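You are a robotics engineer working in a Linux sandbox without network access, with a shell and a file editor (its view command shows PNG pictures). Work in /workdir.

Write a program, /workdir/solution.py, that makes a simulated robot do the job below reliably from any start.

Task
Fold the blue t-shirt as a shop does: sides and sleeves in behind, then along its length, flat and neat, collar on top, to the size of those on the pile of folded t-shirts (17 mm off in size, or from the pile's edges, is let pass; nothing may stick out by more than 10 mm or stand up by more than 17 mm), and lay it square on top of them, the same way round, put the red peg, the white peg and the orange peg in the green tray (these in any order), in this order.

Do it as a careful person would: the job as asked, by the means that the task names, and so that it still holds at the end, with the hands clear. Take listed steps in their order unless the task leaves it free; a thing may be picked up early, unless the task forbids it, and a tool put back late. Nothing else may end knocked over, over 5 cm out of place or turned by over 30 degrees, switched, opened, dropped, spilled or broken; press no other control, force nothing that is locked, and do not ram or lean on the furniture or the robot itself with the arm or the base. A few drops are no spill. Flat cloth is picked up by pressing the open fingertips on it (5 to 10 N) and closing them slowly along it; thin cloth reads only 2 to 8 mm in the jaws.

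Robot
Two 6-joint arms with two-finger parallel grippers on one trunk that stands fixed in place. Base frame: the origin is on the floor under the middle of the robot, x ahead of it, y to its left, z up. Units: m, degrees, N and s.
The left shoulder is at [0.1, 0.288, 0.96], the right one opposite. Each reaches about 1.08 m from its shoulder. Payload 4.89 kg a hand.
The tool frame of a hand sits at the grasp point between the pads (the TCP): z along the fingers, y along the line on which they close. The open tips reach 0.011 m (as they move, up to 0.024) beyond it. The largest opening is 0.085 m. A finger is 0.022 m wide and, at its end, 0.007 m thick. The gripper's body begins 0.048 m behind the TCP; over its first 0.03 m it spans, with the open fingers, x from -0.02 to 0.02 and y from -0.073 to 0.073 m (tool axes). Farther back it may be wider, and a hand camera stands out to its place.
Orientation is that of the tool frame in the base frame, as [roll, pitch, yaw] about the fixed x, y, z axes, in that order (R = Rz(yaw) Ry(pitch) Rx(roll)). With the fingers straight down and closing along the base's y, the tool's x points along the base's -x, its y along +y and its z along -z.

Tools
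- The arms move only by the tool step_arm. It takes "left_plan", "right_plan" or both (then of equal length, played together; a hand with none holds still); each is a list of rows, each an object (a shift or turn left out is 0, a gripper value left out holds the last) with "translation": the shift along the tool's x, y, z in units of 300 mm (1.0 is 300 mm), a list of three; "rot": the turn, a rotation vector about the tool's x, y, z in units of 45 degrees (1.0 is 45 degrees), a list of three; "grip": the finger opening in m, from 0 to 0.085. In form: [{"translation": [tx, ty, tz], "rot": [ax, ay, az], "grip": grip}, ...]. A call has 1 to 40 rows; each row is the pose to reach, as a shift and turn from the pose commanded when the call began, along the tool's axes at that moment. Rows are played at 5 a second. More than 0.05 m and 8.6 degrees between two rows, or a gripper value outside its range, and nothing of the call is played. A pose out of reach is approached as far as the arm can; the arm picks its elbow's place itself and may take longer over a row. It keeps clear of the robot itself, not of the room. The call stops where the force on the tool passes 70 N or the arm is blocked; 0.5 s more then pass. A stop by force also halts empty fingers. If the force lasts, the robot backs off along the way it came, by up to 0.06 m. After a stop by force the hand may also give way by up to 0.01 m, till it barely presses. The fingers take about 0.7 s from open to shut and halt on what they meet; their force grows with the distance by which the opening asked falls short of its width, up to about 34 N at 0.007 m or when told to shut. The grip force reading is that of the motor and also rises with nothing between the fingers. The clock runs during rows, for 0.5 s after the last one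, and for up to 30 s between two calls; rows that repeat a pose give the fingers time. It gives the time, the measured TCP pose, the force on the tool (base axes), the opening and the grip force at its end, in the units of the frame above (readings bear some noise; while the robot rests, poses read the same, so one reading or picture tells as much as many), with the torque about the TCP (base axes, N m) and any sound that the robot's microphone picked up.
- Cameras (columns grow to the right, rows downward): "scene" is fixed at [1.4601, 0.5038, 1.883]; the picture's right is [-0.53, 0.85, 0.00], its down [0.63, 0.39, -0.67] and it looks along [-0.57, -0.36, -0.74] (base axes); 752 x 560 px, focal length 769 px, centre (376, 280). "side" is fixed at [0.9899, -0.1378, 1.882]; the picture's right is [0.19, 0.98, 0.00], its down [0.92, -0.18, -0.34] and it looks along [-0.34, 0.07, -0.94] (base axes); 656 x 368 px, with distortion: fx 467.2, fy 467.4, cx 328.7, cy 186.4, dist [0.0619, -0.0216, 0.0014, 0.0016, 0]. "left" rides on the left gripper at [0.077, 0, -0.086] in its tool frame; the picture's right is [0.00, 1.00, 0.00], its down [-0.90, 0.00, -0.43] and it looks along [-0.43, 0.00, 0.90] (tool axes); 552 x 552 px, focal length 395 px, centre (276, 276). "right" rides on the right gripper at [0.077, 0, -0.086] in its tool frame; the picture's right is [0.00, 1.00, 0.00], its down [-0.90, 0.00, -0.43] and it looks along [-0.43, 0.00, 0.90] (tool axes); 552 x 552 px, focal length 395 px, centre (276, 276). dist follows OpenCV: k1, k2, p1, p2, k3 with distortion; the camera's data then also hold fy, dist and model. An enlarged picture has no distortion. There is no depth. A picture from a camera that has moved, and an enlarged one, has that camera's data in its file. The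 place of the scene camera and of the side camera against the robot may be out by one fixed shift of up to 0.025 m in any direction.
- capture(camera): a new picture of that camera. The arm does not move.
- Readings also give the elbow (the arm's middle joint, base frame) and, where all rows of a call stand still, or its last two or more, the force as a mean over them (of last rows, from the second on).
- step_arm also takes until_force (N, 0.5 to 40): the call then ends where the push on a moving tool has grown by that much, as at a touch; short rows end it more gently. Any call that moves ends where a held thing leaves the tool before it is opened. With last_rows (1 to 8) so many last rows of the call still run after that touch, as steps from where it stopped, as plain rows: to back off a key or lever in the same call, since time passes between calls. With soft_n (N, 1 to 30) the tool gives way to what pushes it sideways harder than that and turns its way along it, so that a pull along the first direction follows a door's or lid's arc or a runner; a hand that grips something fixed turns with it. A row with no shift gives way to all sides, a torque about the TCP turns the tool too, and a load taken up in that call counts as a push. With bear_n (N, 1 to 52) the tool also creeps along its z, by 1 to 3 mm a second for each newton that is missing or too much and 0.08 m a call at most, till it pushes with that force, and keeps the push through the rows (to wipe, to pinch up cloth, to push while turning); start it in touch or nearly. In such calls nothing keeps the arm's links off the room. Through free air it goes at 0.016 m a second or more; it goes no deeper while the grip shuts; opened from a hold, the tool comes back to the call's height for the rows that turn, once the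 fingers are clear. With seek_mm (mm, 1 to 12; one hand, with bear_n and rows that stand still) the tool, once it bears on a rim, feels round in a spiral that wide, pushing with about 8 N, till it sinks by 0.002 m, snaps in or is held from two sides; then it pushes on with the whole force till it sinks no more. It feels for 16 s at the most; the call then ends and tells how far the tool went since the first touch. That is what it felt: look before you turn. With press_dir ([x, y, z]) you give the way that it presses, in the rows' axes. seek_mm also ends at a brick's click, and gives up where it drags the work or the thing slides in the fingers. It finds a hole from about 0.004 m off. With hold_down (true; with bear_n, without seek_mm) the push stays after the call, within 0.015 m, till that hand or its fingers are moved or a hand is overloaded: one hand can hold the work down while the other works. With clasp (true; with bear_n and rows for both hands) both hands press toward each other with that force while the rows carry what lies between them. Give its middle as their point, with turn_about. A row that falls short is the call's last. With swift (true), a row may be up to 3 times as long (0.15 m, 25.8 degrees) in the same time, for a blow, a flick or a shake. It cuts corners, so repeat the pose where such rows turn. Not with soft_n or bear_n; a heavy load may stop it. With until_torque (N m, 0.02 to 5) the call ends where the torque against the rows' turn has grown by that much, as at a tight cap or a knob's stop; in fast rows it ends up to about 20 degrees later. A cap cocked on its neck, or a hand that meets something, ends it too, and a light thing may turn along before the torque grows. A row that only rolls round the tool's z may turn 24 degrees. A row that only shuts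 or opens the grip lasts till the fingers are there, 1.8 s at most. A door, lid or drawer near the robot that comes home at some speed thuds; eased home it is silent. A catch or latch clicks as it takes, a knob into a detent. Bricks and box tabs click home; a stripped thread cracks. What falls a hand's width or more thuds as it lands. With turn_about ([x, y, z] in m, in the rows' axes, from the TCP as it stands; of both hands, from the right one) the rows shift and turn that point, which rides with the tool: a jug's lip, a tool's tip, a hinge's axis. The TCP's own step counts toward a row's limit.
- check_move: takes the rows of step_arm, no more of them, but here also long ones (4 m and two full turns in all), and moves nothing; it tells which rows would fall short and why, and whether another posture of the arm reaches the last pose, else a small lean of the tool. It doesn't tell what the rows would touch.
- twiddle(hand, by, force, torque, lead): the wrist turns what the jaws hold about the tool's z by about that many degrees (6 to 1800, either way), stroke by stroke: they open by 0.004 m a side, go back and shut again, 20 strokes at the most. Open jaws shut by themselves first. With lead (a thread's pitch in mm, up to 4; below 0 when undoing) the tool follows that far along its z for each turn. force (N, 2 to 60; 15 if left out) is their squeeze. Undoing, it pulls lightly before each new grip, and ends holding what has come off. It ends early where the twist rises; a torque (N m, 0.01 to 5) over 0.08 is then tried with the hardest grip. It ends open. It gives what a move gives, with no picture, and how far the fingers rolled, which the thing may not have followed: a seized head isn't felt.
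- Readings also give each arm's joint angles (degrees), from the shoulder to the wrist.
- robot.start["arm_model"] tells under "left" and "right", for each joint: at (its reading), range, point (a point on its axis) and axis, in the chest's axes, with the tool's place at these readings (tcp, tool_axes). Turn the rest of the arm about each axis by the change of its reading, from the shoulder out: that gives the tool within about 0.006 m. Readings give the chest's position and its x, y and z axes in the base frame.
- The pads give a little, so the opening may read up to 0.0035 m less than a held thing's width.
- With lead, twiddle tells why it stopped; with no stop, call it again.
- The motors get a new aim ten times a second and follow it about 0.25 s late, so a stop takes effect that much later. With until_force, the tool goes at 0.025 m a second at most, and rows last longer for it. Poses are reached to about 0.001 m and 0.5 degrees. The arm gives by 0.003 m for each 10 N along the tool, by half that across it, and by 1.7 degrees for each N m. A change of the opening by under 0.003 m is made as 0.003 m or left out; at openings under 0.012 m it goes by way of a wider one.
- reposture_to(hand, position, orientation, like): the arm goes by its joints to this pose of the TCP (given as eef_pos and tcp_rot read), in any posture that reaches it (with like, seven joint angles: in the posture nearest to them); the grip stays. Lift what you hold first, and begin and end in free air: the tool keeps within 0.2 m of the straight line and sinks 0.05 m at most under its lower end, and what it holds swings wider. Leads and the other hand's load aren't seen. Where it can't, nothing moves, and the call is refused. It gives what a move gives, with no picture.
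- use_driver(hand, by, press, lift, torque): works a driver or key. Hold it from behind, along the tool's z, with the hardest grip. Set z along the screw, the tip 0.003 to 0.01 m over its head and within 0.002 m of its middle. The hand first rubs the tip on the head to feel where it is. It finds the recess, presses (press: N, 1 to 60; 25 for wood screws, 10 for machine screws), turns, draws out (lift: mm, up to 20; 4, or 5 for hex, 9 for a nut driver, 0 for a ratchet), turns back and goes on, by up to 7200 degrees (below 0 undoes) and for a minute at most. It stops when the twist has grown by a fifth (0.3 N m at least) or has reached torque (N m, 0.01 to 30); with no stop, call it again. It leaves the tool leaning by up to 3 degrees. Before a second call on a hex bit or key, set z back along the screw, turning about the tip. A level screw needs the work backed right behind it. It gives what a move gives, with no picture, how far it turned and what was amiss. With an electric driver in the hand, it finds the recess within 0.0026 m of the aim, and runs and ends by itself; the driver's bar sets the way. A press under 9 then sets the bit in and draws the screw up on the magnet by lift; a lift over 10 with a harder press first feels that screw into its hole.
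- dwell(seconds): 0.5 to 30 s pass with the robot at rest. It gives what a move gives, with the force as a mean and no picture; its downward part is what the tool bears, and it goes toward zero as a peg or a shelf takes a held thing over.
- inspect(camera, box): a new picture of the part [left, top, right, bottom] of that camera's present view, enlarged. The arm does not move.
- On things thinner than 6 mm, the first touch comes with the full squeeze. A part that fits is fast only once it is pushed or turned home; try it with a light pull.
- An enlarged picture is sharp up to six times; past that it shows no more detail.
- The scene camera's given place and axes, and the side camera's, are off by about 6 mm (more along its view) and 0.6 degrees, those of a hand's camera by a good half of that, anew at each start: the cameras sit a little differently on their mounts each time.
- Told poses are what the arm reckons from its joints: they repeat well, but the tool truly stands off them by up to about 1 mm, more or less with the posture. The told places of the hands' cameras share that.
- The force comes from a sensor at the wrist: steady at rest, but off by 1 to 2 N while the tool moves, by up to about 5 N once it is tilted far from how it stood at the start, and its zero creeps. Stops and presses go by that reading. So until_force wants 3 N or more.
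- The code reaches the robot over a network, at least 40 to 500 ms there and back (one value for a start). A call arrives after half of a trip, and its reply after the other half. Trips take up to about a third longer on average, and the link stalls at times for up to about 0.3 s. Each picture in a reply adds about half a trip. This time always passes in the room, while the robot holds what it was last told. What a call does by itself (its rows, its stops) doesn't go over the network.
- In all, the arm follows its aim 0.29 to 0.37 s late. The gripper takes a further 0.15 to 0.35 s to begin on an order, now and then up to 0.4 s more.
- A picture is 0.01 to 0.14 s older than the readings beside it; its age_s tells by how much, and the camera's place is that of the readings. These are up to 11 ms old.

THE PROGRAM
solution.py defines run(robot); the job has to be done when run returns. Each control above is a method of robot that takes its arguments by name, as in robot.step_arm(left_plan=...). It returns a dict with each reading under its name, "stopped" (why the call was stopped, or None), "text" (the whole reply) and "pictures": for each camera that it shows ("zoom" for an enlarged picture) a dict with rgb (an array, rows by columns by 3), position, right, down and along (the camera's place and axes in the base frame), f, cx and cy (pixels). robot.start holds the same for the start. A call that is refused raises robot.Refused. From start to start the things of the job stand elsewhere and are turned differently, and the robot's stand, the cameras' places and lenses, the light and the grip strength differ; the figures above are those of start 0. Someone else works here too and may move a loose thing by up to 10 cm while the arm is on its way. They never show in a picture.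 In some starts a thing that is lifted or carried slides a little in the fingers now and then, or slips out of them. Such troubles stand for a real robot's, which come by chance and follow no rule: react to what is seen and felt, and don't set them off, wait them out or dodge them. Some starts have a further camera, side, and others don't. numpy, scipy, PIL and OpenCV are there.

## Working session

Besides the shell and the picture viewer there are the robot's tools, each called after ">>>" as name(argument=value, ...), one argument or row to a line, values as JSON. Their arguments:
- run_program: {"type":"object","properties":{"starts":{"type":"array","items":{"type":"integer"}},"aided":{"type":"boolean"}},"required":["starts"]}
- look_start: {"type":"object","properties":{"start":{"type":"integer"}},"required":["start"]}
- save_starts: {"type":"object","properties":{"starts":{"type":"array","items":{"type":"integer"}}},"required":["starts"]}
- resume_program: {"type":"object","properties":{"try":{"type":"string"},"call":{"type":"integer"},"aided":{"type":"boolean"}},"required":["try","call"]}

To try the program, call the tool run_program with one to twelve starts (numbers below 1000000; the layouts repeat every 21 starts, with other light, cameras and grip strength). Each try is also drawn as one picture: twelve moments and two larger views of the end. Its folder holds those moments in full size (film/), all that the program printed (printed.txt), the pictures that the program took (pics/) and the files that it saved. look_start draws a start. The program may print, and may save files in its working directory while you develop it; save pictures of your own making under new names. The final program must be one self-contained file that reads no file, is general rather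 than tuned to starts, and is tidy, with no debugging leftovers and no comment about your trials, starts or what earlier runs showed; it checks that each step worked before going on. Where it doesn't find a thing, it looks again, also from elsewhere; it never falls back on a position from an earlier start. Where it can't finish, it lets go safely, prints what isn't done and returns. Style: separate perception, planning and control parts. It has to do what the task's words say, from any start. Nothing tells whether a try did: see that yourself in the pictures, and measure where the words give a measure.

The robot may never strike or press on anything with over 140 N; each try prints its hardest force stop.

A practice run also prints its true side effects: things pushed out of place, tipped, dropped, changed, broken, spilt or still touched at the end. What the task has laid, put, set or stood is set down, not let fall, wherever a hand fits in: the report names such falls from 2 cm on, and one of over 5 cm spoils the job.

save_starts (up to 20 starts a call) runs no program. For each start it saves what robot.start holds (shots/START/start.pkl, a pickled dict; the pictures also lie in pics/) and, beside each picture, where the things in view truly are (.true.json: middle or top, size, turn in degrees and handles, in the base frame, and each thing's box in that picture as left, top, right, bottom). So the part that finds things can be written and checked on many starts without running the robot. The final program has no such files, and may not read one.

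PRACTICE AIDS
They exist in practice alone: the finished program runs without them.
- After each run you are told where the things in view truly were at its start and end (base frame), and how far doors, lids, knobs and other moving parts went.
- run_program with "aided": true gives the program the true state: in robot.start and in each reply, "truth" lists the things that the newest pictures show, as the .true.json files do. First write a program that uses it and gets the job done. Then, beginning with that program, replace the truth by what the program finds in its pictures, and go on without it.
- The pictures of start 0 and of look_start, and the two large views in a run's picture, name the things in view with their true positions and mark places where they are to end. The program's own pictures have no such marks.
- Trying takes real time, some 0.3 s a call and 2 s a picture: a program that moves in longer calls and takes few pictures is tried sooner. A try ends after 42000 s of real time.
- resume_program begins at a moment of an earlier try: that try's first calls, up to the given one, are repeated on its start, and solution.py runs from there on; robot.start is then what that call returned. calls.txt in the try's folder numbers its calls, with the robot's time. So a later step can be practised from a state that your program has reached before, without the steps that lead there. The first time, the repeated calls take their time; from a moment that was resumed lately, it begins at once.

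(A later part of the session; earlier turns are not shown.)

```bash
cd /workdir && sed -n 1,420p src/f_shirt.py
```

```text
# ---------------------------------------------------------------------------
# The job: the t-shirt
# ---------------------------------------------------------------------------

STRIP_SIZE, PACKET_SIZE = (0.18, 0.433), (0.183, 0.229)
FIRST_FOLD = (0.0945, 0.091)
CUFF_HOLD, CUFF_SHORT = np.array([-0.03, 0.022]), np.array([0.03, -0.018])
CORNER_HOLD, CORNER_SHORT = np.array([-0.012, -0.022]), np.array([0.032, 0.0])
COLLAR_HOLD, COLLAR_GOAL = 0.042, 0.398
PULL = ((-0.22, 0.075, 10), (-0.145, 0.11, 15), (-0.078, 0.09, 20), (-0.04, 0.065, 25), (0.0, 0.03, 30))
ROUNDS, FLIPS = 45, 5


class Handling:
    """The moves that take hold of the t-shirt, carry it and let it go."""

    def __init__(self, table):
        self.table, self.arms = table, table.arms
        self.z, self.edge = table.z, table.edge
        self.xy = table.basket.origin

    def holders(self):
        return [hand for hand in HANDS if self.arms.holds(hand)]

    def see(self, height=0.004, distance=0.58, hand=None):
        """The t-shirt where it was last, or wherever it is on the table."""
        table = self.table
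        for attempt in range(4):
            view = table.view(hand or nearer_hand(self.xy), self.xy, self.z + height, distance)
            plan = Plan([view], self.xy, self.z + height, 0.75 * distance, 0.002 if distance > 0.45 else 0.0015)
            cloth = Cloth(plan, table.top.gap(plan.xy) < 0.03)
            if plan.area(cloth.mask) > 0.008:
                if cloth.whole or attempt:
                    return cloth
                self.xy, distance = cloth.points.mean(0), max(distance, 0.5)
            else:
                plan = table.overview(table.balanced(table.scan(0.66 + 0.06 * attempt)))
                found = find_patch(plan, is_blue(plan.rgb) & (table.top.gap(plan.xy) < 0))
                self.xy, hand = self.xy if found is None else found, None
        raise Trouble("the t-shirt was not found")

    def press(self, poses):
        """Sets the open fingertips on the cloth with a light force."""
        arms = self.arms
        free = {hand: arms.force(hand)[2] for hand in poses}
        steps = dict.fromkeys(poses, 0.005 * arms.lower({hand: shifted(q, z=0.004) for hand, q in poses.items()}, 12))
        for _ in range(8):
            arms.play({hand: [shifted(arms.q[hand], z=-step)] for hand, step in steps.items()})
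            pressed = {hand: arms.force(hand)[2] - free[hand] for hand in poses}
            steps = {hand: 0.003 if force < 1.2 else (7 - force) * ARM_GIVE
                     for hand, force in pressed.items() if not 4.5 < force < 11}
            if not steps:
                break

    def pinch(self, poses, opening=0.04, thickness=0.0):
        """Pinches the cloth up; a hand that gets none, or less than that thickness, tries a wider bite."""
        arms, pending = self.arms, poses
        self.table.send({hand: shifted(q, z=0.06) for hand, q in poses.items()}, dict.fromkeys(poses, opening))
        for wider, least in ((0.01, thickness), (0.02, thickness), (0.0, 0.0)):
            self.press(pending)
            arms.grip(dict.fromkeys(pending, 0))
            pending = {hand: q for hand, q in pending.items() if not arms.holds(hand) or arms.opening(hand) < least}
            if not pending:
                return
            log('   thin pinch', {hand: arms.opening(hand) for hand in pending})  #dev
            arms.lift(pending, 0.008, dict.fromkeys(pending, opening + wider))
            arms.lift(pending, 0.012)
        arms.grip(dict.fromkeys(poses, opening))
        arms.lift(poses, 0.05)
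        raise Trouble("the t-shirt was not pinched")

    def carry(self, ways, pace=QUICK, rest=0):
        """Moves hands that hold the cloth."""
        arrived = self.arms.move(ways, pace, gentle=True, rest=rest)
        if not all(self.arms.holds(hand) for hand in ways):
            raise Trouble("the t-shirt slipped out of the fingers")
        if not arrived:
            raise Trouble(f"a move with the t-shirt was stopped: {self.arms.reply['stopped']}")

    def let_go(self, hands):
        """Opens the hands and draws them back and up."""
        arms = self.arms
        arms.play({hand: [shifted(arms.q[hand], z=0.004)] * 3 for hand in hands}, dict.fromkeys(hands, 0.028))
        arms.move({hand: shifted(arms.q[hand], -0.05 * axes(arms.q[hand])[:2, 2], 0.03) for hand in hands}, STEADY)

    def smooth_off(self, onward, height, length=0.06, opening=0.025):
        """Lets go and strokes the freed edge flat, with the fingertips at that height."""
        arms = self.arms
        arms.play({hand: [shifted(arms.q[hand], z=0.003)] * 3 for hand in HANDS}, dict.fromkeys(HANDS, opening))
        ways = {}
        for hand in HANDS:
            q = arms.q[hand]
            lean = q[4:] - 0.7 * onward * (q[4:] @ onward)
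            ways[hand] = [tips_at(q[:2] + way * onward, self.z + z, q[3], lean, opening)
                          for way, z in ((0.025, height), (length, height), (length + 0.01, height + 0.03))]
        arms.move(ways, SLOW)

    def put_down(self, y=None):
        """Lays down on the table whatever part of the t-shirt is held."""
        holders = sorted(self.holders(), key=lambda hand: self.arms.q[hand][2])
        if len(holders) == 2:
            self.let_go([holders.pop(0)])
        self.table.send({})
        for hand in holders:
            y, height = self.table.free_spot()[1] if y is None else y, min(self.arms.q[hand][2], self.z + 0.3)
            self.arms.move({hand: [hang_pose(hand, [self.edge + 0.3, y, height]),
                                   hang_pose(hand, [self.edge + 0.14, y, self.z + 0.06])]}, STEADY)
            self.let_go([hand])
            self.xy = np.array([self.edge + 0.2, y])


class Spreading(Handling):
    """The moves that bring the t-shirt to lie open along the table's near edge."""

    def __init__(self, table):
        super().__init__(table)
        self.wing = 1 if table.top.high()[1] > 0.47 else -1
        self.rounds, self.flips, self.bearings = ROUNDS, 0, itertools.cycle((20, -20, 50, -50))

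    def on_table(self, y, half):
        return np.clip(y, self.table.tray.high()[1] + half, self.table.top.high()[1] - half)

    def sheet_y(self, collar_side):
        """Where the open t-shirt is laid, so that both hands reach both of its ends."""
        return self.on_table(0.09 * self.wing - 0.02 * collar_side, 0.285)

    def diagonal_y(self, collar_side):
        return self.on_table(0.06 * collar_side, 0.29)

    def make_room(self):
        table = self.table
        table.park_pegs((min(self.diagonal_y(-1) - 0.28, self.sheet_y(1) - 0.27),
                         max(self.diagonal_y(1) + 0.28, self.sheet_y(-1) + 0.27)), self.wing)
        excess = table.pile.high()[1] - (self.sheet_y(1) - 0.25)
        if excess > 0:
            table.move_pile(table.pile.moved([max(table.pile.origin[0], table.tray.high()[0] + 0.17),
                                              table.pile.origin[1] - excess - 0.02]))

    def basket_in_way(self):
        basket = self.table.basket
        return basket.low()[1] < self.diagonal_y(1) + 0.25 and basket.origin[0] < self.edge + 0.45

    def clear_basket(self):
        table = self.table
        y = table.basket.origin[1]
        y = min(y + 0.15, max(y, 0.35), table.top.high()[1] - 0.11)
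        table.move_basket(table.basket.moved([min(self.edge + 0.565, 1.185), y], 0), 0.045)

    def spread(self):
        """Takes the t-shirt one step nearer to lying open and face up; gives it once it does."""
        if self.holders():
            return self.hang_out(self.holders()[0], 0)
        self.arms.robot.tag = 'state'  #dev
        cloth = self.see()
        if self.table.basket.gap(cloth.points.mean(0)) < 0.03:
            self.take_from_basket()
        elif self.basket_in_way():
            self.clear_basket()
        elif self.flips < FLIPS and (holds := cloth.far_side()) and not cloth.is_twisted():
            self.flips += 1
            if cloth.is_open() and cloth.shows_print():
                return cloth
            self.lay_by_side(cloth, holds, 0.33, 0.39)
        else:
            self.flips = 0
            holder = self.take_tip(cloth)
            self.hang_out(holder, SIDE[holder])
        return None

    def take_from_basket(self):
        """Lifts the t-shirt out and passes it to the right hand by its lowest tip, which is a corner of the hem."""
        arms, hand = self.arms, "left"
        for depth in (0.057, 0.04, 0.025):
            self.arms.robot.tag = 'basket'  #dev
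            middle = self.see(0.05, 0.42, hand).points.mean(0)
            grasp = within_reach(hand, hang_pose(hand, np.r_[middle, self.z + depth], 22))
            self.table.send({hand: shifted(grasp, z=0.07)}, {hand: 0.04})
            arms.lower({hand: grasp})
            arms.grip({hand: 0})
            arms.lift([hand], 0.1)
            if arms.holds(hand):
                break
        self.carry({hand: hang_pose(hand, np.r_[middle - [0.04, 0], self.z + 0.48])})
        self.catch_lowest(hand, 0.38)
        self.carry(swing(arms.q[hand][:3], arms.q["right"][:3], hand, [self.edge + 0.17, -0.02, self.z + 0.5], 120))
        self.let_go([hand])
        self.hang_out("right", 1)

    def take_tip(self, cloth):
        """Lifts the t-shirt by the farthest tip that a hand reaches; gives the hand."""
        first = next(self.bearings)
        for direction in (first, -first, 90, -90, 180):
            end, inward = cloth.tip(unit(direction))
            point = end + 0.016 * unit(inward)
            hand = nearer_hand(point)
            if norm(point - SHOULDER[hand][:2]) < 1.01 and self.table.basket.gap(point) > 0.05:
                self.pinch({hand: pinch_pose(hand, point, self.z, inward + 90, outward(hand, point), 0.04)})
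                self.carry({hand: hang_pose(hand, np.r_[point - 0.05 * unit(direction), self.z + 0.3])})
                return hand
        raise Trouble("no tip of the t-shirt is within reach")

    def hang_out(self, holder, collar_side):
        """Takes the lowest tip of the hanging t-shirt, too, and lays it down between the two hands."""
        self.table.send({})
        if self.basket_in_way() and holder == "right":
            y = min(self.table.basket.origin[1] - 0.4, -0.1)
            self.carry({holder: hang_pose(holder, [self.edge + 0.14, y, self.z + 0.63])})
            self.clear_basket()
            self.table.send({})
        self.catch_lowest(holder, 0.5)
        y = self.diagonal_y(collar_side)
        self.carry(swing(self.arms.q[holder][:3], self.arms.q[OTHER[holder]][:3], holder,
                         [self.edge + 0.22, y, self.z + 0.4], 90))
        half = self.stretch(0.16) - 0.004
        snap(self.arms, 'dhang')  #dev
        self.lay(y, half, 0.29, False)

    def catch_lowest(self, holder, length):
        """Lets the t-shirt hang from one hand and takes its lowest tip with the other."""
        arms, hand = self.arms, OTHER[holder]
        axis = np.array([self.edge + 0.14, np.clip(self.diagonal_y(0), -0.04, 0.06)])
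        self.xy, top, aim = axis + [0.06, 0], self.z + 0.13 + length, np.r_[axis, self.z + 0.13]
        unseen = misses = 0
        arms.robot.tag = 'hang'  #dev
        while unseen + 2 * misses < 10:
            self.carry({holder: hang_pose(holder, np.r_[axis, top])}, rest=3)
            views = []
            for turn in ((42, -5), (-10, 35), (55, 12))[unseen % 3]:
                arms.move({hand: side_look_pose(hand, aim, turn)}, grip={hand: OPEN}, rest=2)
                views.append(arms.look(hand))
            found = lowest_point(views)
            log('   lowest', found)  #dev
            if found is None or not 0.08 < found[0][2] - self.z < 0.21:
                unseen += 1
                top += aim[2] - found[0][2] if found else -0.08 * (unseen % 3 == 2)
                aim[:2] = (axis + found[0][:2]) / 2 if found else aim[:2]
                continue
            grasp = catch_pose(hand, *found, misses)
            before = shifted(grasp, -0.09 * unit(grasp[3]))
            if arms.move({hand: before}, grip={hand: 0.05 + 0.02 * (misses > 0)}) and arms.move({hand: grasp}, SLOW):
                arms.grip({hand: 0})
                if arms.holds(hand) and (arms.opening(hand) > 0.0019 or misses > 2):
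                    return
            arms.grip({hand: 0.05})
            arms.move({hand: before}, STEADY)
            misses += 1
        self.put_down()
        raise Trouble("the lowest tip of the t-shirt was not caught")

    def stretch(self, most):
        """Draws the hands apart till the cloth is taut; gives half their distance."""
        arms = self.arms
        arms.move({hand: shifted(arms.q[hand], [0, SIDE[hand] * most / 2]) for hand in HANDS}, CREEP, until_force=3)
        log('   span', norm(arms.q["left"][:3] - arms.q["right"][:3]))  #dev
        return norm(arms.q["left"][:3] - arms.q["right"][:3]) / 2

    def lay(self, y, half, drop, edgewise):
        """Lays the hanging sheet down towards the robot and lets go."""
        end = self.edge + (0.055 if edgewise else 0.065)
        leans = np.linspace(30, 38, 7) if edgewise else np.linspace(45, 20, 7)
        stations = [pair(end + z + 0.015, y, self.z + z, half, lean, edgewise)
                    for z, lean in zip(np.linspace(drop, 0.04, 6), leans)]
        self.xy = np.array([self.edge + 0.2, y])
        self.carry({hand: shifted(q, [0.005, 0], 0.03) for hand, q in stations[0].items()}, rest=2)
        self.carry(through(*stations, pair(end, y, self.z + 0.016, half, leans[-1], edgewise)), (0.06, 15))
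        self.let_go(HANDS)

    def lay_by_side(self, cloth, holds, span, drop):
        """Lifts the t-shirt by two places along its far side and lays it down on its other face."""
        y = self.sheet_y(cloth.collar_side())
        self.pinch({hand: pinch_pose(hand, point, self.z, cloth.frame.angle + 90, 70 * SIDE[hand], 0.04)
                    for hand, point in by_side(holds).items()})
        lifted = {hand: shifted(self.arms.q[hand], [-0.03, -SIDE[hand] * 0.005], 0.15) for hand in HANDS}
        self.carry(through(lifted, pair(self.edge + 0.2, y, self.z + drop + 0.06, span / 2, 30, True)))
        half = self.stretch(0.1) - 0.003
        snap(self.arms, 'sidehang')  #dev
        self.lay(y, half, drop, True)


class Folding(Spreading):
    """The folds, each of which gives the t-shirt as it then lies, and the move onto the pile."""

    def fold_first_side(self, cloth):
        """Lifts the face-up t-shirt by the far fold line and lays it face down, the flap on top."""
        corner = cloth.hem_corner()
        holds = cloth.frame.place([[FIRST_FOLD[0], 0.04], corner - [Cut.HEM[0] - FIRST_FOLD[1], 0.016]])
        self.lay_by_side(cloth, holds, corner[1] - 0.07, 0.33)
        self.arms.robot.tag = 'one'  #dev
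        cloth = self.see(distance=0.52)
        if cloth.fit(SPREAD) < 0.5 or not cloth.is_open() or cloth.shows_print():
            raise Trouble("the t-shirt did not land flat")
        near = cloth.side(-1, np.linspace(0.06, 0.38, 5))
        log('   near', near, 'corner', cloth.hem_corner())  #dev
        if (np.abs(near + STRIP_SIZE[0] / 2) > np.linspace(0.015, 0.021, 5)).any():
            raise Trouble("the first side is not folded straight")
        return cloth

    def fold_second_side(self, cloth):
        """Turns the far side over by its cuff and its hem corner."""
        frame, downs = cloth.frame, np.linspace(0.06, 0.38, 5)
        near = np.polyfit(downs, cloth.side(-1, downs), 1)
        holds = [(cloth.hem_corner() + CORNER_HOLD, CORNER_SHORT),
                 (frame.local(cloth.tip(frame.across)[0]) + CUFF_HOLD, CUFF_SHORT)]
        log('   cuff', holds[1][0])  #dev
        poses, ways = {}, {}
        for hand, (point, short) in zip(HANDS, holds[::-cloth.collar_side()]):
            q = poses[hand] = pinch_pose(hand, frame.place(point), self.z, frame.angle + 90, 70 * SIDE[hand], 0.035)
            end = [2 * (np.polyval(near, point[1]) + STRIP_SIZE[0]) - point[0], point[1]] + short
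            yaw = 90 * SIDE[hand] + np.clip(wrap(2 * frame.angle - q[3] - 90, 180), -35, 35)
            ways[hand] = arc(q, frame.place(end), self.z + 0.02, yaw, 40 * frame.across)
        self.pinch(poses, 0.035)
        self.carry(ways, STEADY)
        self.smooth_off(-frame.across, 0.01)
        self.arms.robot.tag = 'strip'  #dev
        strip = Box(frame.place([0, Cut.HEM[1] / 2]), frame.angle, STRIP_SIZE)
        return self.see_folded(strip, 0.008, (0.014, 0.025), 0.013)

    def see_folded(self, box, height=0.014, slack=0.012, overhang=0.0095):
        """The folded t-shirt, which should lie about in that box; Trouble if it has another shape."""
        self.xy = box.origin
        cloth = self.see(height, 0.27 + 0.4 * box.size[1])
        cloth.fit_folded(box.angle)
        if (np.abs(cloth.frame.size - box.size) > slack).any() or cloth.overhang() > overhang:
            raise Trouble("the t-shirt is not folded neatly to size")
        return cloth

    def end_poses(self, cloth, down, height, opening, far):
        """A near and a far hand on the corners of one end of the folded t-shirt."""
        box = cloth.frame
        level = np.clip(down, 0.06 - box.size[1] / 2, box.size[1] / 2 - 0.02)
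        corners = box.place([[cloth.side(sign, [level])[0] - sign * 0.025, down] for sign in (1, -1)])
        inner, outer = sorted(corners, key=lambda point: point[0])
        q = pinch_pose(far, outer, self.z + height, box.angle, 0, opening)
        return {far: q, OTHER[far]: pinch_pose(OTHER[far], inner, self.z + height, box.angle, 0, opening,
                                               SPLAY + int(norm(q[4:])), 20)}

    def fold_length(self, cloth):
        """Brings the collar over to the hem, which leaves the front on top."""
        box, far = cloth.frame, "left" if self.wing > 0 else "right"
        poses = self.end_poses(cloth, COLLAR_HOLD - box.size[1] / 2, 0.001, 0.045, far)
        self.pinch(poses, 0.045, 0.0032)
        self.carry(in_line({hand: arc(q, q[:2] + (COLLAR_GOAL - COLLAR_HOLD) * box.down, self.z + 0.03, q[3],
                                      (hand != far) * SPLAY * unit(q[3]) - 35 * box.down)
                            for hand, q in poses.items()}, far), STEADY)
        self.smooth_off(box.down, 0.018)
        self.arms.robot.tag = 'front'  #dev
        return self.see_folded(Box(box.place([0, 0.095]), box.angle + 180, PACKET_SIZE))

    def hump(self, box, z):
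        """The highest place on the folded t-shirt, and by how much it stands up."""
        hand = nearer_hand(box.origin)
        q, views = look_pose(hand, [*box.origin, z + 0.02], 0.36, 0), []
        for aside in (-0.05, 0.05):
            self.table.send({hand: shifted(q, [-0.02, aside])}, {hand: OPEN})
            self.arms.robot.tag = 'st'  #dev
            views.append(self.arms.look(hand))
        places, heights = relief(views, Box(box.place([0, 0.006]), box.angle, box.size - [0.008, 0.035]), z)
        top = np.percentile(heights, 99.5)
        places = places[heights >= top]
        log('   relief', np.percentile(heights, [10, 50, 90, 99.5, 100]))  #dev
        return places[np.argmin(np.linalg.norm(places - np.median(places, 0), axis=1))], top - np.median(heights)

    def flatten(self, box, z, most):
        """Pats down what stands up by more than that; gives how far it then does."""
        place, rise = self.hump(box, z)
        for _ in range(4):
            if rise < most:
                break
            log('   pat', box.local(place))  #dev
            hand = nearer_hand(place)
            q = pinch_pose(hand, place, z + 0.006, 90, 0, 0.02)
            self.table.send({hand: shifted(q, z=0.05)}, {hand: 0.02})
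            self.arms.move({hand: q}, SLOW)
            self.arms.play({hand: [self.arms.q[hand]] * 8}, bear_n=10)
            self.arms.lift([hand], 0.05)
            place, rise = self.hump(box, z)
        return rise

    def beside_pile(self, cloth):
        """Brings the folded t-shirt and the pile end to end, the same way round, where both hands reach them."""
        table = self.table
        y = max(table.tray.high()[1] + 0.295, -0.05)
        goal = Box([self.edge + 0.13, y + PACKET_SIZE[1] / 2], 270, PACKET_SIZE)
        self.arms.robot.tag = 'packet'  #dev
        for _ in range(3):
            if norm(cloth.frame.origin - goal.origin) < 0.01 and abs(wrap(cloth.frame.angle - goal.angle)) < 4:
                break
            table.drag([cloth.frame, goal], 0.012, 4)
            cloth = self.see_folded(goal)
        box = goal.moved(cloth.frame.origin, cloth.frame.angle)
        self.flatten(cloth.frame, self.z, 0.0105)
        table.move_pile(table.pile.moved(box.place([0, box.size[1] / 2 + 0.148]), box.angle))
        self.arms.robot.tag = 'packet'  #dev
        return self.see_folded(box)

    def pull_onto_pile(self, cloth):
        """Takes the folded t-shirt by its fold and draws it onto the pile, lifted enough to leave that in place."""
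        box, pile = cloth.frame, self.table.pile
        far, end = nearer_hand(pile.place([0, -0.02])), box.size[1] / 2 - 0.0205
        poses = self.end_poses(cloth, box.size[1] / 2 - 0.012, 0.002, 0.05, far)
        stations = [{hand: pose(pile.place([box.local(q[:2])[0], end + down]), self.z + PILE_HEIGHT + z,
                                q[3] + wrap(pile.angle - box.angle), q[4:] - lean * pile.down)
                     for hand, q in poses.items()} for down, z, lean in PULL]
        self.pinch(poses, 0.05, 0.005)
        lifted = {hand: shifted(self.arms.q[hand], z=0.06) for hand in HANDS}
        self.table.topped = True
        self.carry(in_line(through(lifted, *stations), far), (0.03, 6))
        self.smooth_off(pile.down, PILE_HEIGHT + 0.02, 0.04)

    def check_stack(self):
        pile = self.table.pile
        if self.flatten(pile, self.z + PILE_HEIGHT, 0.014) > 0.017:
            raise Trouble("the t-shirt does not lie flat on the pile")
        self.arms.robot.tag = 'pile'  #dev
        cloth = self.see_folded(pile, PILE_HEIGHT + 0.014, 0.016, 0.0105)
        off = np.abs(pile.local(cloth.frame.corners()) - pile.local(pile.corners())).max()
        log('   off', pile.local(cloth.frame.origin), wrap(cloth.frame.angle - pile.angle), off, cloth.uncovered())  #dev
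        if max(off, cloth.uncovered()) > 0.017:
```

```bash
cd /workdir && sed -n 420,470p src/f_shirt.py; cat src/a_geo.py; cat build.sh final.sh
```

```text
        if max(off, cloth.uncovered()) > 0.017:
            raise Trouble("the t-shirt does not lie square on the pile")

    def take_off_pile(self):
        """Lays the t-shirt down well to the left of the pile, unless it lies clear of that."""
        pile = self.table.pile
        y = pile.origin[1] + 0.33
        self.put_down(y)
        cloth = self.see(PILE_HEIGHT * self.table.topped)
        inner = cloth.plan.xy[cloth.plan.tidied(cloth.mask, cv2.MORPH_ERODE, 0.015)]
        gaps = pile.gap(inner)
        if gaps.min() < 0.03:
            on_top = gaps.min() < -0.04
            point = inner[np.argmin(gaps) if on_top else np.argmax(gaps)]
            hand = nearer_hand(point)
            self.pinch({hand: pinch_pose(hand, point, self.z + on_top * PILE_HEIGHT, 90, 0, 0.05)}, 0.05)
            self.carry({hand: hang_pose(hand, np.r_[point, self.z + 0.4])})
            self.put_down(y)
        self.table.topped = False

    def make_packet(self):
        """Spreads and folds the t-shirt, going back as far as needed where a step fails."""
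        while self.rounds:
            self.rounds -= 1
            try:
                cloth = self.spread()
                if cloth:
                    return self.fold_length(self.fold_second_side(self.fold_first_side(cloth)))
            except FAILURES as trouble:
                log('TROUBLE', repr(trouble), [f.name for f in __import__('traceback').extract_tb(trouble.__traceback__)][1:])  #dev
                snap(self.arms, 'trouble')  #dev
                if len(self.holders()) == 2:
                    self.put_down()
        raise Trouble("the t-shirt could not be folded")

    def fold(self):
        """Folds the t-shirt and lays it on the pile; begins anew, while there is time, if it does not lie well."""
        self.make_room()
        aside = self.table.pile
        while True:
            packet = self.make_packet()
            try:
                self.pull_onto_pile(self.beside_pile(packet))
                return self.check_stack()
            except FAILURES as trouble:
                log('TROUBLE', repr(trouble), [f.name for f in __import__('traceback').extract_tb(trouble.__traceback__)][1:])  #dev
                if self.rounds < ROUNDS // 3:
                    raise
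            self.take_off_pile()
            self.table.move_pile(aside)
"""Folds a t-shirt onto a pile of folded ones and puts three pegs into a tray."""
import contextlib
import heapq
import itertools

import cv2
import numpy as np
from scipy import ndimage, optimize
from scipy.spatial.transform import Rotation


class Trouble(Exception):
    """A step did not work."""


# The last two arise where a picture holds nothing to measure.
FAILURES = (Trouble, ValueError, IndexError)


# ---------------------------------------------------------------------------
# Geometry and arm model
#
# A pose is [x, y, z, yaw, lean_x, lean_y], placed at the ends of the pads.  At
# yaw 0 and no lean the fingers point down and close along y, with the camera
# towards the robot.  The lean is the level direction in which the fingers are
# swung, times the angle.
# ---------------------------------------------------------------------------

HANDS = ("left", "right")
OTHER = {"left": "right", "right": "left"}
SIDE = {"left": 1, "right": -1}
SHOULDER = {hand: np.array([0.06, 0.42 * SIDE[hand], 0.96]) for hand in HANDS}
PAD_END = 0.02
WRIST_OFFSET, WRIST_LINK, TOOL_LENGTH, ARM_LENGTH = 0.134, 0.1, 0.242 + PAD_END, 0.812
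CAMERA_PLACE = np.array([0.077, 0.0, -0.086 - PAD_END])
SIGHT_PITCH = 12
DOWN = np.diag([-1.0, 1.0, -1.0])


def wrap(angle, period=360):
    return (angle + period / 2) % period - period / 2


def unit(angle):
    return np.array([np.cos(np.radians(angle)), np.sin(np.radians(angle))])


def heading(vector):
    return np.degrees(np.arctan2(vector[1], vector[0]))


def norm(vector):
    return float(np.linalg.norm(vector))


def turned(vector):
    """The rotation matrix of a rotation vector in degrees."""
    return cv2.Rodrigues(np.radians(np.asarray(vector, float)))[0]


def angle_between(first, second):
    return np.degrees(np.arccos(np.clip((np.sum(first * second) - 1) / 2, -1, 1)))


def pose(xy, z, yaw, lean=(0, 0)):
    return np.array([xy[0], xy[1], z, yaw, lean[0], lean[1]], float)


def shifted(q, xy=(0, 0), z=0.0):
    return q + pose(xy, z, 0)


def at_height(q, z):
    return pose(q, z, q[3], q[4:])


def axes(q):
    return turned([q[5], -q[4], 0]) @ turned([0, 0, q[3]]) @ DOWN


def tcp(q):
    return q[:3] - PAD_END * axes(q)[:, 2]


def pose_from_axes(place, matrix, yaw_near):
    fingers = matrix[:, 2]
    lean = np.degrees(np.arccos(np.clip(-fingers[2], -1, 1))) * unit(heading(fingers))
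    upright = turned([-lean[1], lean[0], 0]) @ matrix @ DOWN
    return pose(place, place[2], yaw_near + wrap(heading(upright[:, 0]) - yaw_near), lean)


def outward(hand, point):
    return heading(np.asarray(point[:2]) - SHOULDER[hand][:2])


def reachable(hand, q, margin=0.0):
    matrix = axes(q)
    wrist = q[:3] - TOOL_LENGTH * matrix[:, 2] - SHOULDER[hand]
    offset = -SIDE[hand] * WRIST_OFFSET
    pan = np.arctan2(wrist[1], wrist[0]) - np.arcsin(np.clip(offset / norm(wrist[:2]), -1, 1))
    normal = np.array([-np.sin(pan), np.cos(pan), 0])
    link = np.cross(matrix[:, 2], normal)
    bend = norm(link)
    link /= bend
    roll = np.degrees(np.arctan2(matrix[:, 1] @ link, -matrix[:, 0] @ link))
    stretch = norm(wrist - WRIST_LINK * link - offset * normal)
    return 0.25 < stretch < ARM_LENGTH - margin and abs(roll) < 172 and bend > 0.34


def within_reach(hand, q):
    """The pose, leant outward as far as the arm needs to get there, or else drawn in."""
    away = unit(outward(hand, q))
    needed = 70 * away - q[4:]

    def eased(share):
        return q + pose(-0.2 * max(share - 1, 0) * away, 0, 0, min(share, 1) * needed)

    if reachable(hand, q):
        return q
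    low, high = 0.0, next((share for share in np.arange(0.1, 2, 0.1) if reachable(hand, eased(share))), 0.0)
    for _ in range(5):
        middle = (low + high) / 2
        low, high = (low, middle) if reachable(hand, eased(middle)) else (middle, high)
    return eased(high)


def tip_length(opening):
    """How far the fingertips reach beyond the TCP."""
    return np.interp(opening, [0, 0.012, 0.025, 0.04, 0.055, 0.07, 0.085],
                     [0.0237, 0.0242, 0.0237, 0.0223, 0.0198, 0.0159, 0.0108])


def tips_at(xy, z, yaw, lean=(0, 0), opening=0.0):
    """The pose with the middle of the fingertips over xy and their lowest edge at z."""
    q = pose(xy, z, yaw, lean)
    matrix = axes(q)
    q[:3] -= (tip_length(opening) - PAD_END) * matrix[:, 2]
    q[2] += 0.011 * abs(matrix[2, 0]) + (opening / 2 + 0.007) * abs(matrix[2, 1])
    return q


def look_pose(hand, target, distance, yaw):
    """The pose from which the camera sees the target clear of the fingers, as steeply as the arm allows."""
    away = unit(outward(hand, target))
    for angle in range(0, 60, 2):
        swing = turned(angle * np.array([away[1], -away[0], 0]))
        matrix = swing @ axes(pose((0, 0), 0, yaw, -SIGHT_PITCH * unit(yaw)))
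        place = np.asarray(target) + distance * swing[:, 2] - matrix @ CAMERA_PLACE
        q = pose_from_axes(place, matrix, yaw)
        if reachable(hand, q, 0.01):
            break
    return q
#!/bin/bash
# build.sh [dev/xN.py ...]
cd /workdir; cat src/*.py dev/z_dev.py "$@" > solution.py; python -m py_compile solution.py
#!/bin/bash
# the file to hand in: src without the development lines
cd /workdir; cat src/*.py | grep -v '#dev$' > solution.py; python -m py_compile solution.py; rm -rf __pycache__
```

```bash
cd /workdir && grep -nE "TROUBLE|NOT DONE|   near|   print|folded|relief|   off|thin pinch|   pat|cuff" runs/030_start89/log.txt | tail -60; ls runs/030_start89 | head -100
```

```text
199:   print 0.009186141556678153
216:   near [-0.097 -0.092 -0.092 -0.093 -0.09 ] corner [0.156 0.425]
217:   cuff [0.186 0.146]
228:   folded [ 0.731 -0.082] 88.9 [0.195 0.431] out 0.0085 sides [0.104 0.102 0.098 0.096 0.096 0.095 0.095] [-0.104 -0.1   -0.099 -0.099 -0.101 -0.097 -0.09 ]
229:TROUBLE Trouble('the t-shirt is not folded neatly to size') ['fold_second_side', 'see_folded']
280:   print 0.023725601835608456
296:   near [-0.092 -0.093 -0.096 -0.098 -0.101] corner [0.152 0.423]
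297:   cuff [0.207 0.14 ]
308:   folded [ 0.727 -0.077] 86.1 [0.188 0.422] out 0.0064 sides [0.092 0.1   0.097 0.097 0.094 0.092 0.094] [-0.097 -0.094 -0.094 -0.092 -0.094 -0.094 -0.094]
319:   folded [0.74  0.089] 277.0 [0.187 0.225] out 0.0067 sides [0.094 0.099 0.096 0.093 0.094 0.094 0.095] [-0.093 -0.095 -0.092 -0.094 -0.091 -0.092 -0.092]
326:   folded [0.719 0.07 ] 271.4 [0.189 0.225] out 0.006 sides [0.094 0.099 0.096 0.094 0.094 0.095 0.096] [-0.094 -0.096 -0.092 -0.094 -0.093 -0.094 -0.093]
331:   relief [0.005 0.017 0.026 0.029 0.03 ]
332:   pat [0.072 0.023]
341:   relief [0.01  0.022 0.028 0.031 0.032]
361:   folded [0.719 0.07 ] 270.9 [0.19  0.223] out 0.0065 sides [0.096 0.099 0.096 0.094 0.094 0.095 0.096] [-0.095 -0.096 -0.093 -0.095 -0.093 -0.094 -0.094]
376:   relief [0.015 0.024 0.033 0.039 0.039]
377:   pat [ 0.075 -0.005]
386:   relief [0.014 0.023 0.032 0.038 0.059]
387:   pat [-0.065 -0.031]
396:   relief [0.013 0.022 0.03  0.039 0.039]
397:   pat [0.006 0.012]
406:   relief [0.016 0.023 0.033 0.041 0.058]
407:   pat [0.003 0.033]
416:   relief [0.015 0.022 0.03  0.038 0.038]
419:   folded [ 0.74  -0.201] 271.3 [0.192 0.224] out 0.0103 sides [0.106 0.107 0.104 0.096 0.095 0.095 0.095] [-0.098 -0.1   -0.097 -0.095 -0.093 -0.091 -0.092]
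420:   off [0.006 0.006] 0.24265998659564048 0.009228432822891555 0.0
calls.txt
film
film.png
log.txt
pics
printed.txt
solution.py
v002_scan.json
v002_scan.png
v003_scan.json
v003_scan.png
v005_scan.json
v005_scan.png
v006_scan.json
v006_scan.png
v008_scan.json
v008_scan.png
v009_scan.json
v009_scan.png
v011_the_basket.json
v011_the_basket.png
v013_the_pile.json
v013_the_pile.png
v017_the_orange_peg.json
v017_the_orange_peg.png
v023_the_orange_peg.json
v023_the_orange_peg.png
v031_the_orange_peg.json
v031_the_orange_peg.png
v033_the_white_peg.json
v033_the_white_peg.png
v042_the_white_peg.json
v042_the_white_peg.png
v044_the_red_peg.json
v044_the_red_peg.png
v053_the_red_peg.json
v053_the_red_peg.png
v055_state.json
v055_state.png
v057_basket.json
v057_basket.png
v065_hang.json
v065_hang.png
v067_hang.json
v067_hang.png
v077_the_basket.json
v077_the_basket.png
v085_the_basket.json
v085_the_basket.png
v089_hang.json
v089_hang.png
v091_hang.json
v091_hang.png
v097_dhang.json
v097_dhang.png
v103_state.json
v103_state.png
v112_sidehang.json
v112_sidehang.png
v118_state.json
v118_state.png
v127_hang.json
v127_hang.png
v129_hang.json
v129_hang.png
v135_dhang.json
v135_dhang.png
v141_state.json
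v141_state.png
v148_sidehang.json
v148_sidehang.png
v154_state.json
v154_state.png
v161_sidehang.json
v161_sidehang.png
v167_state.json
v167_state.png
v175_sidehang.json
v175_sidehang.png
v181_one.json
v181_one.png
v191_strip.json
v191_strip.png
v192_trouble.json
v192_trouble.png
v194_state.json
v194_state.png
v203_hang.json
v203_hang.png
v205_hang.json
v205_hang.png
v211_dhang.json
v211_dhang.png
v217_state.json
v217_state.png
v225_sidehang.json
v225_sidehang.png
v231_state.json
v231_state.png
v238_sidehang.json
```

```bash
cd /workdir && cat src/c_plan.py
```

```text
# ---------------------------------------------------------------------------
# Planning
# ---------------------------------------------------------------------------

OPEN = 0.085
PUSH_STEP, PUSH_TURN, PUSH_LEAD = 0.02, 7.5, 0.018
SPLAY = 24


def nearer_hand(xy):
    return "left" if xy[1] > 0 else "right"


def rest_pose(hand):
    return pose([0.48, 0.55 * SIDE[hand]], 1.05, 20 * SIDE[hand])


def level_pose(hand, xy, z, yaw, opening, least=0, spare=0):
    """Both fingertips on one level, leaning along the yaw as little as the reach allows; None if out of reach.

    The lean is less where it brings the camera down, unless there is room to spare under it.
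    """
    sign = np.sign(least) or np.sign(unit(yaw) @ unit(outward(hand, xy)))
    for tilt in range(abs(least), (27 if sign > 0 else 37) + spare, 2):
        q = tips_at(xy, z, yaw, sign * tilt * unit(yaw), opening)
        if reachable(hand, q, 0.004) and reachable(hand, shifted(q, z=0.03), 0.001):
            return q
    return None


def pinch_pose(hand, xy, z, closing, yaw_near, opening, least=0, spare=0):
    """The pose that closes along a heading, or as nearly so as the reach allows."""
    for off in sorted(range(-90, 90, 5), key=abs):
        q = level_pose(hand, xy, z, yaw_near + wrap(closing + off - 90 - yaw_near, 180), opening, least, spare)
        if q is not None:
            if off: log('   pinch off', hand, off, xy, least)  #dev
            return q
    raise Trouble("a part of the t-shirt lies out of reach")


def hang_pose(hand, point, lean=None):
    """A hand that points away from its shoulder, the flatter the higher it is."""
    away = outward(hand, point)
    return pose(point, point[2], away, (lean or np.interp(point[2], [0.9, 1.35], [30, 70])) * unit(away))


def side_look_pose(hand, target, turn):
    """A view of a hanging tip from a little above."""
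    away = outward(hand, target) - SIDE[hand] * turn
    q = pose((0, 0), 0, away, 56 * unit(away))
    q[:3] = target - np.r_[0.3 * unit(away), -0.075] - axes(q) @ CAMERA_PLACE
    return q


def catch_pose(hand, tip, inward, misses):
    """Nearly level fingers round a hanging tip, pointing along the cloth if it spreads to one side.

    After each miss they come from another side and a little higher.
    """
    away = outward(hand, tip)
    turn = np.clip(SIDE[hand] * wrap(away - heading(inward)) if norm(inward) > 0.012 else 0, -15, 50)
    away -= SIDE[hand] * ((turn + 15 + 33 * misses) % 80 - 15)
    q = pose(tip[:2] + inward * min(1, 0.008 / (norm(inward) + 1e-6)), tip[2] + 0.018 + 0.007 * misses, away,
             70 * unit(away))
    q[:3] += 0.016 * axes(q)[:, 2]
    return q


def pair(x, y, z, half, lean, edgewise):
    """Both hands side by side, holding a sheet that hangs across the robot; edgewise, their pads lie in it."""
    poses = {}
    for hand in HANDS:
        across = y + SIDE[hand] * half
        farthest = SHOULDER[hand][0] + np.sqrt(1.06 ** 2 - (across - SHOULDER[hand][1]) ** 2)
        point = np.array([min(x, farthest), across, z])
        poses[hand] = pose(point, z, 90 * SIDE[hand], (lean, 0)) if edgewise else hang_pose(hand, point, lean)
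    return poses


def arc(start, end, z, yaw, lean):
    """Poses that turn a flap over from the start pose to a point, ending at that height, yaw and lean."""
    way = end - start[:2]
    return [pose(start[:2] + way * (1 - unit(180 * share)[0]) / 2,
                 start[2] + (z - start[2]) * share + 0.45 * norm(way) * unit(180 * share)[1],
                 start[3] + (yaw - start[3]) * share, start[4:] + (lean - start[4:]) * share ** 1.5)
            for share in (0.11, 0.28, 0.5, 0.72, 0.86, 1)]


def in_line(ways, far):
    """The ways of two hands, one behind the other, with the near one leaning clear of the far one's camera."""
    outer = [within_reach(far, q) for q in ways[far]]
    inner = [np.r_[q[:4], max(q[4], other[4] + SPLAY), q[5]] for q, other in zip(ways[OTHER[far]], outer)]
    return {far: outer, OTHER[far]: inner}


def swing(top, bottom, holder, goal, angle):
    """Ways that tilt the line between an upper and a lower hand by an angle while its middle goes to the goal."""
    half, ways = norm(top - bottom) / 2 - 0.02, {hand: [] for hand in HANDS}
    for share in (0.25, 0.5, 0.75, 1):
        middle = (top + bottom) / 2 * (1 - share) + share * np.array(goal)
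        up, sideways = half * unit(share * angle)
        ways[holder].append(hang_pose(holder, middle + [0, SIDE[holder] * sideways, up]))
        ways[OTHER[holder]].append(hang_pose(OTHER[holder], middle - [0, SIDE[holder] * sideways, up]))
    return ways


def through(*stations):
    return {hand: [station[hand] for station in stations] for hand in stations[0]}


def by_side(points):
    return dict(zip(HANDS, sorted(points, key=lambda point: -point[1])))


def grasp_poses(hand, boxes, z, opening):
    """Poses that hold a rod across its middle at each box, all with the same lean; None if out of reach."""
    yaws = [outward(hand, box.origin) + wrap(box.angle - outward(hand, box.origin), 180) for box in boxes]
    for lean in (0, 12, 24):
        poses = [tips_at(box.origin, z, yaw, lean * unit(yaw), opening) for box, yaw in zip(boxes, yaws)]
        if all(reachable(hand, q, 0.004) and reachable(hand, shifted(q, z=0.07), 0.004) for q in poses):
            return poses
    return None


def blended(boxes, spacing=0.04):
    """Boxes at short steps along a route of boxes."""
    route = [boxes[0]]
    for goal in boxes[1:]:
        start = route[-1]
        way, turn = goal.origin - start.origin, wrap(goal.angle - start.angle)
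        count = int(max(norm(way) / spacing, abs(turn) / 10)) + 1
        route += [start.moved(start.origin + way * k / count, start.angle + turn * k / count)
                  for k in range(1, count + 1)]
    return route


def drag_poses(hand, boxes, z):
    """Poses of open fingertips that ride on the middle of a box along its route; None if out of reach."""
    route = blended(boxes)
    start = outward(hand, route[0].origin) - (route[-1].angle + route[0].angle) / 2
    for offset in (0, 20, -20, 40, -40, 60, -60):
        poses = [level_pose(hand, box.origin, z, start + offset + box.angle, OPEN) for box in route]
        if all(q is not None for q in poses):
            return poses
    return None


def rim_poses(hand, boxes, z):
    """Poses that hold a box by its left wall along its route, all with the same lean; None if out of reach."""
    for lean in range(10, 50, 3):
        poses = [tips_at(box.place([box.size[0] / 2 - 0.005, -0.095]), z, box.angle, lean * unit(box.angle))
                 for box in blended(boxes)]
        if all(reachable(hand, q, 0.004) and reachable(hand, shifted(q, z=0.05)) for q in poses):
            return poses
    return None


def clearance(box, obstacles):
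    """The least gap between a box and the obstacles, up to 0.05 m."""
    near = [other for other in obstacles
            if norm(other.origin - box.origin) < (norm(other.size) + norm(box.size)) / 2 + 0.05]
    return min([0.05] + [min(other.gap(box.corners()).min(), box.gap(other.corners()).min()) for other in near])


def low_way(start, goal, lane, things):
    """Poses that carry a peg just above what lies in its way; they go round tall things by a lane along y."""
    def traced(corners):
        way = [q for first, last in zip(corners[:-1], corners[1:])
               for q in np.linspace(first, last, 3 + int(norm(last[:2] - first[:2]) / 0.02))]
        heights = [max([height for box, height in things if clearance(Box(q, q[3], (0.09, 0.1)), [box]) < 0.012],
                       default=0) for q in way]
        return way, ndimage.maximum_filter1d(heights, 3)

    detour = [start] + [np.r_[lane, q[1], goal[2:]] for q in (start, goal)] + [goal]
    way, heights = min(traced([start, goal]), traced(detour), key=lambda trace: np.sum(trace[1] > TRAY_HEIGHT))
    return [at_height(q, start[2] + height + 0.013) for q, height in zip(way, heights)]


def crowding(peg, things):
    """How far across a peg has to be slid for the open hand to fit in beside it."""
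    for (box, height), sign in itertools.product(things, (1, -1)):
        room = 0.07 if height > TRAY_HEIGHT else 0.03
        for across in np.arange(0.012, room, 0.003) if box.gap(peg.origin) > 0 else ():
            if box.gap(peg.place([[sign * across, 0.015], [sign * across, -0.015]])).min() < 0:
                return sign * (across - room - 0.012)
    return 0.0


def push_pose(box, way, obstacles, z, lead=0.0):
    """Open fingertips that lean on the trailing face of a box; None if they do not fit in or the hand does not reach.

    A way of pushing is a hand, the direction from the box's own heading, and 180 if the hand faces backwards.
    """
    hand, direction, flip = way
    ahead = box.angle + direction
    place = box.origin - (box.size[int(direction % 180 == 0)] / 2 + 0.011 + lead) * unit(ahead)
    if clearance(Box(place, ahead, (0.1, 0.022)), obstacles) > 0.006:
        away = outward(hand, place)
        yaw, aside = away + wrap(ahead + flip - away), np.sign(wrap(away - ahead)) * unit(ahead + 90)
        for tilt, lean in itertools.product((0, 5, 10, 15), (10, 18, 26) if abs(wrap(away - ahead)) < 85 else (8,)):
            q = tips_at(place, z, yaw, lean * unit(ahead) + tilt * aside, OPEN)
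            if reachable(hand, q, 0.003):
                return q
    return None


def plan_push(start, home, obstacles, top, z):
    """The first of the fewest pushes that bring a box nearest to home: its way and its route; None if none helps.

    This is a best-first search in short straight and bent steps. A long push ends early, for another look.
    """
    def miss(box):
        return 400 * (norm(box.origin - home.origin) ** 2 + (wrap(box.angle - home.angle) / 650) ** 2)

    margin, order = min(0.018, clearance(start, obstacles), clearance(home, obstacles)) - 0.002, itertools.count()
    queue, seen, best, least = [(0.0, next(order), 0.0, [(None, start)])], set(), None, np.inf
    while queue and queue[0][0] < least and len(seen) < 12000:
        _, _, cost, steps = heapq.heappop(queue)
        way, box = steps[-1]
        cell = (way, *np.round(box.origin / 0.012), round(box.angle / PUSH_TURN))
        if cell in seen:
            continue
        seen.add(cell)
        if way:
            q = push_pose(box, way, obstacles, z)
            if q is None or clearance(box, obstacles) < margin or top.gap(box.origin) > -0.09:
                continue
            cost += 0.003 * abs(q[4:] @ unit(q[3] + 90)) + max(box.origin[0] - home.origin[0], 0)
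            if cost + miss(box) < least and miss(box) < 0.7 * miss(start):
                best, least = steps[1:], cost + miss(box)
        for direction in (0, 90, 180, 270):
            hand = nearer_hand(box.origin)
            other = (hand, direction, 180 * int(abs(wrap(box.angle + direction - outward(hand, box.origin))) > 120))
            if way and way[1] == direction:
                other = way
            elif push_pose(box, other, obstacles, z, PUSH_LEAD) is None:
                continue
            for turn in (0, PUSH_TURN, -PUSH_TURN):
                after = box.moved(box.origin + PUSH_STEP * unit(box.angle + direction + turn / 2), box.angle + turn)
                spent = cost + PUSH_STEP * (1.15 if turn else 1) + 0.15 * (other != way)
                turns = abs(wrap(after.angle - home.angle)) / PUSH_TURN
                left = max(norm(after.origin - home.origin), PUSH_STEP * turns)
                heapq.heappush(queue, (spent + 1.6 * left, next(order), spent, steps + [(other, after)]))
    if best is None:
        return None
    route = [box for _, box in itertools.takewhile(lambda step: step[0] == best[0][0], best)]
    return best[0][0], route[:-8] if len(route) > 16 else route


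def parking_spot(peg, lane, zone, obstacles, tray, top):
    """A place for a peg at the table's near edge, outside the zone and rather not beyond the tray."""
    spots = [Box([lane, y], 0, PEG_SIZE) for y in np.arange(top.low()[1] + 0.06, top.high()[1] - 0.055, 0.005)]

    def cost(spot):
        y = spot.origin[1]
        intrusion = max(0.03 - clearance(spot, obstacles), 0) + 0.2 * max(min(y - zone[0], zone[1] - y) + 0.04, 0)
        return 500 * intrusion + (y < tray.origin[1]) + abs(y - peg.origin[1]) + 0.3 * abs(y - tray.origin[1])

    return min(spots, key=cost)
```

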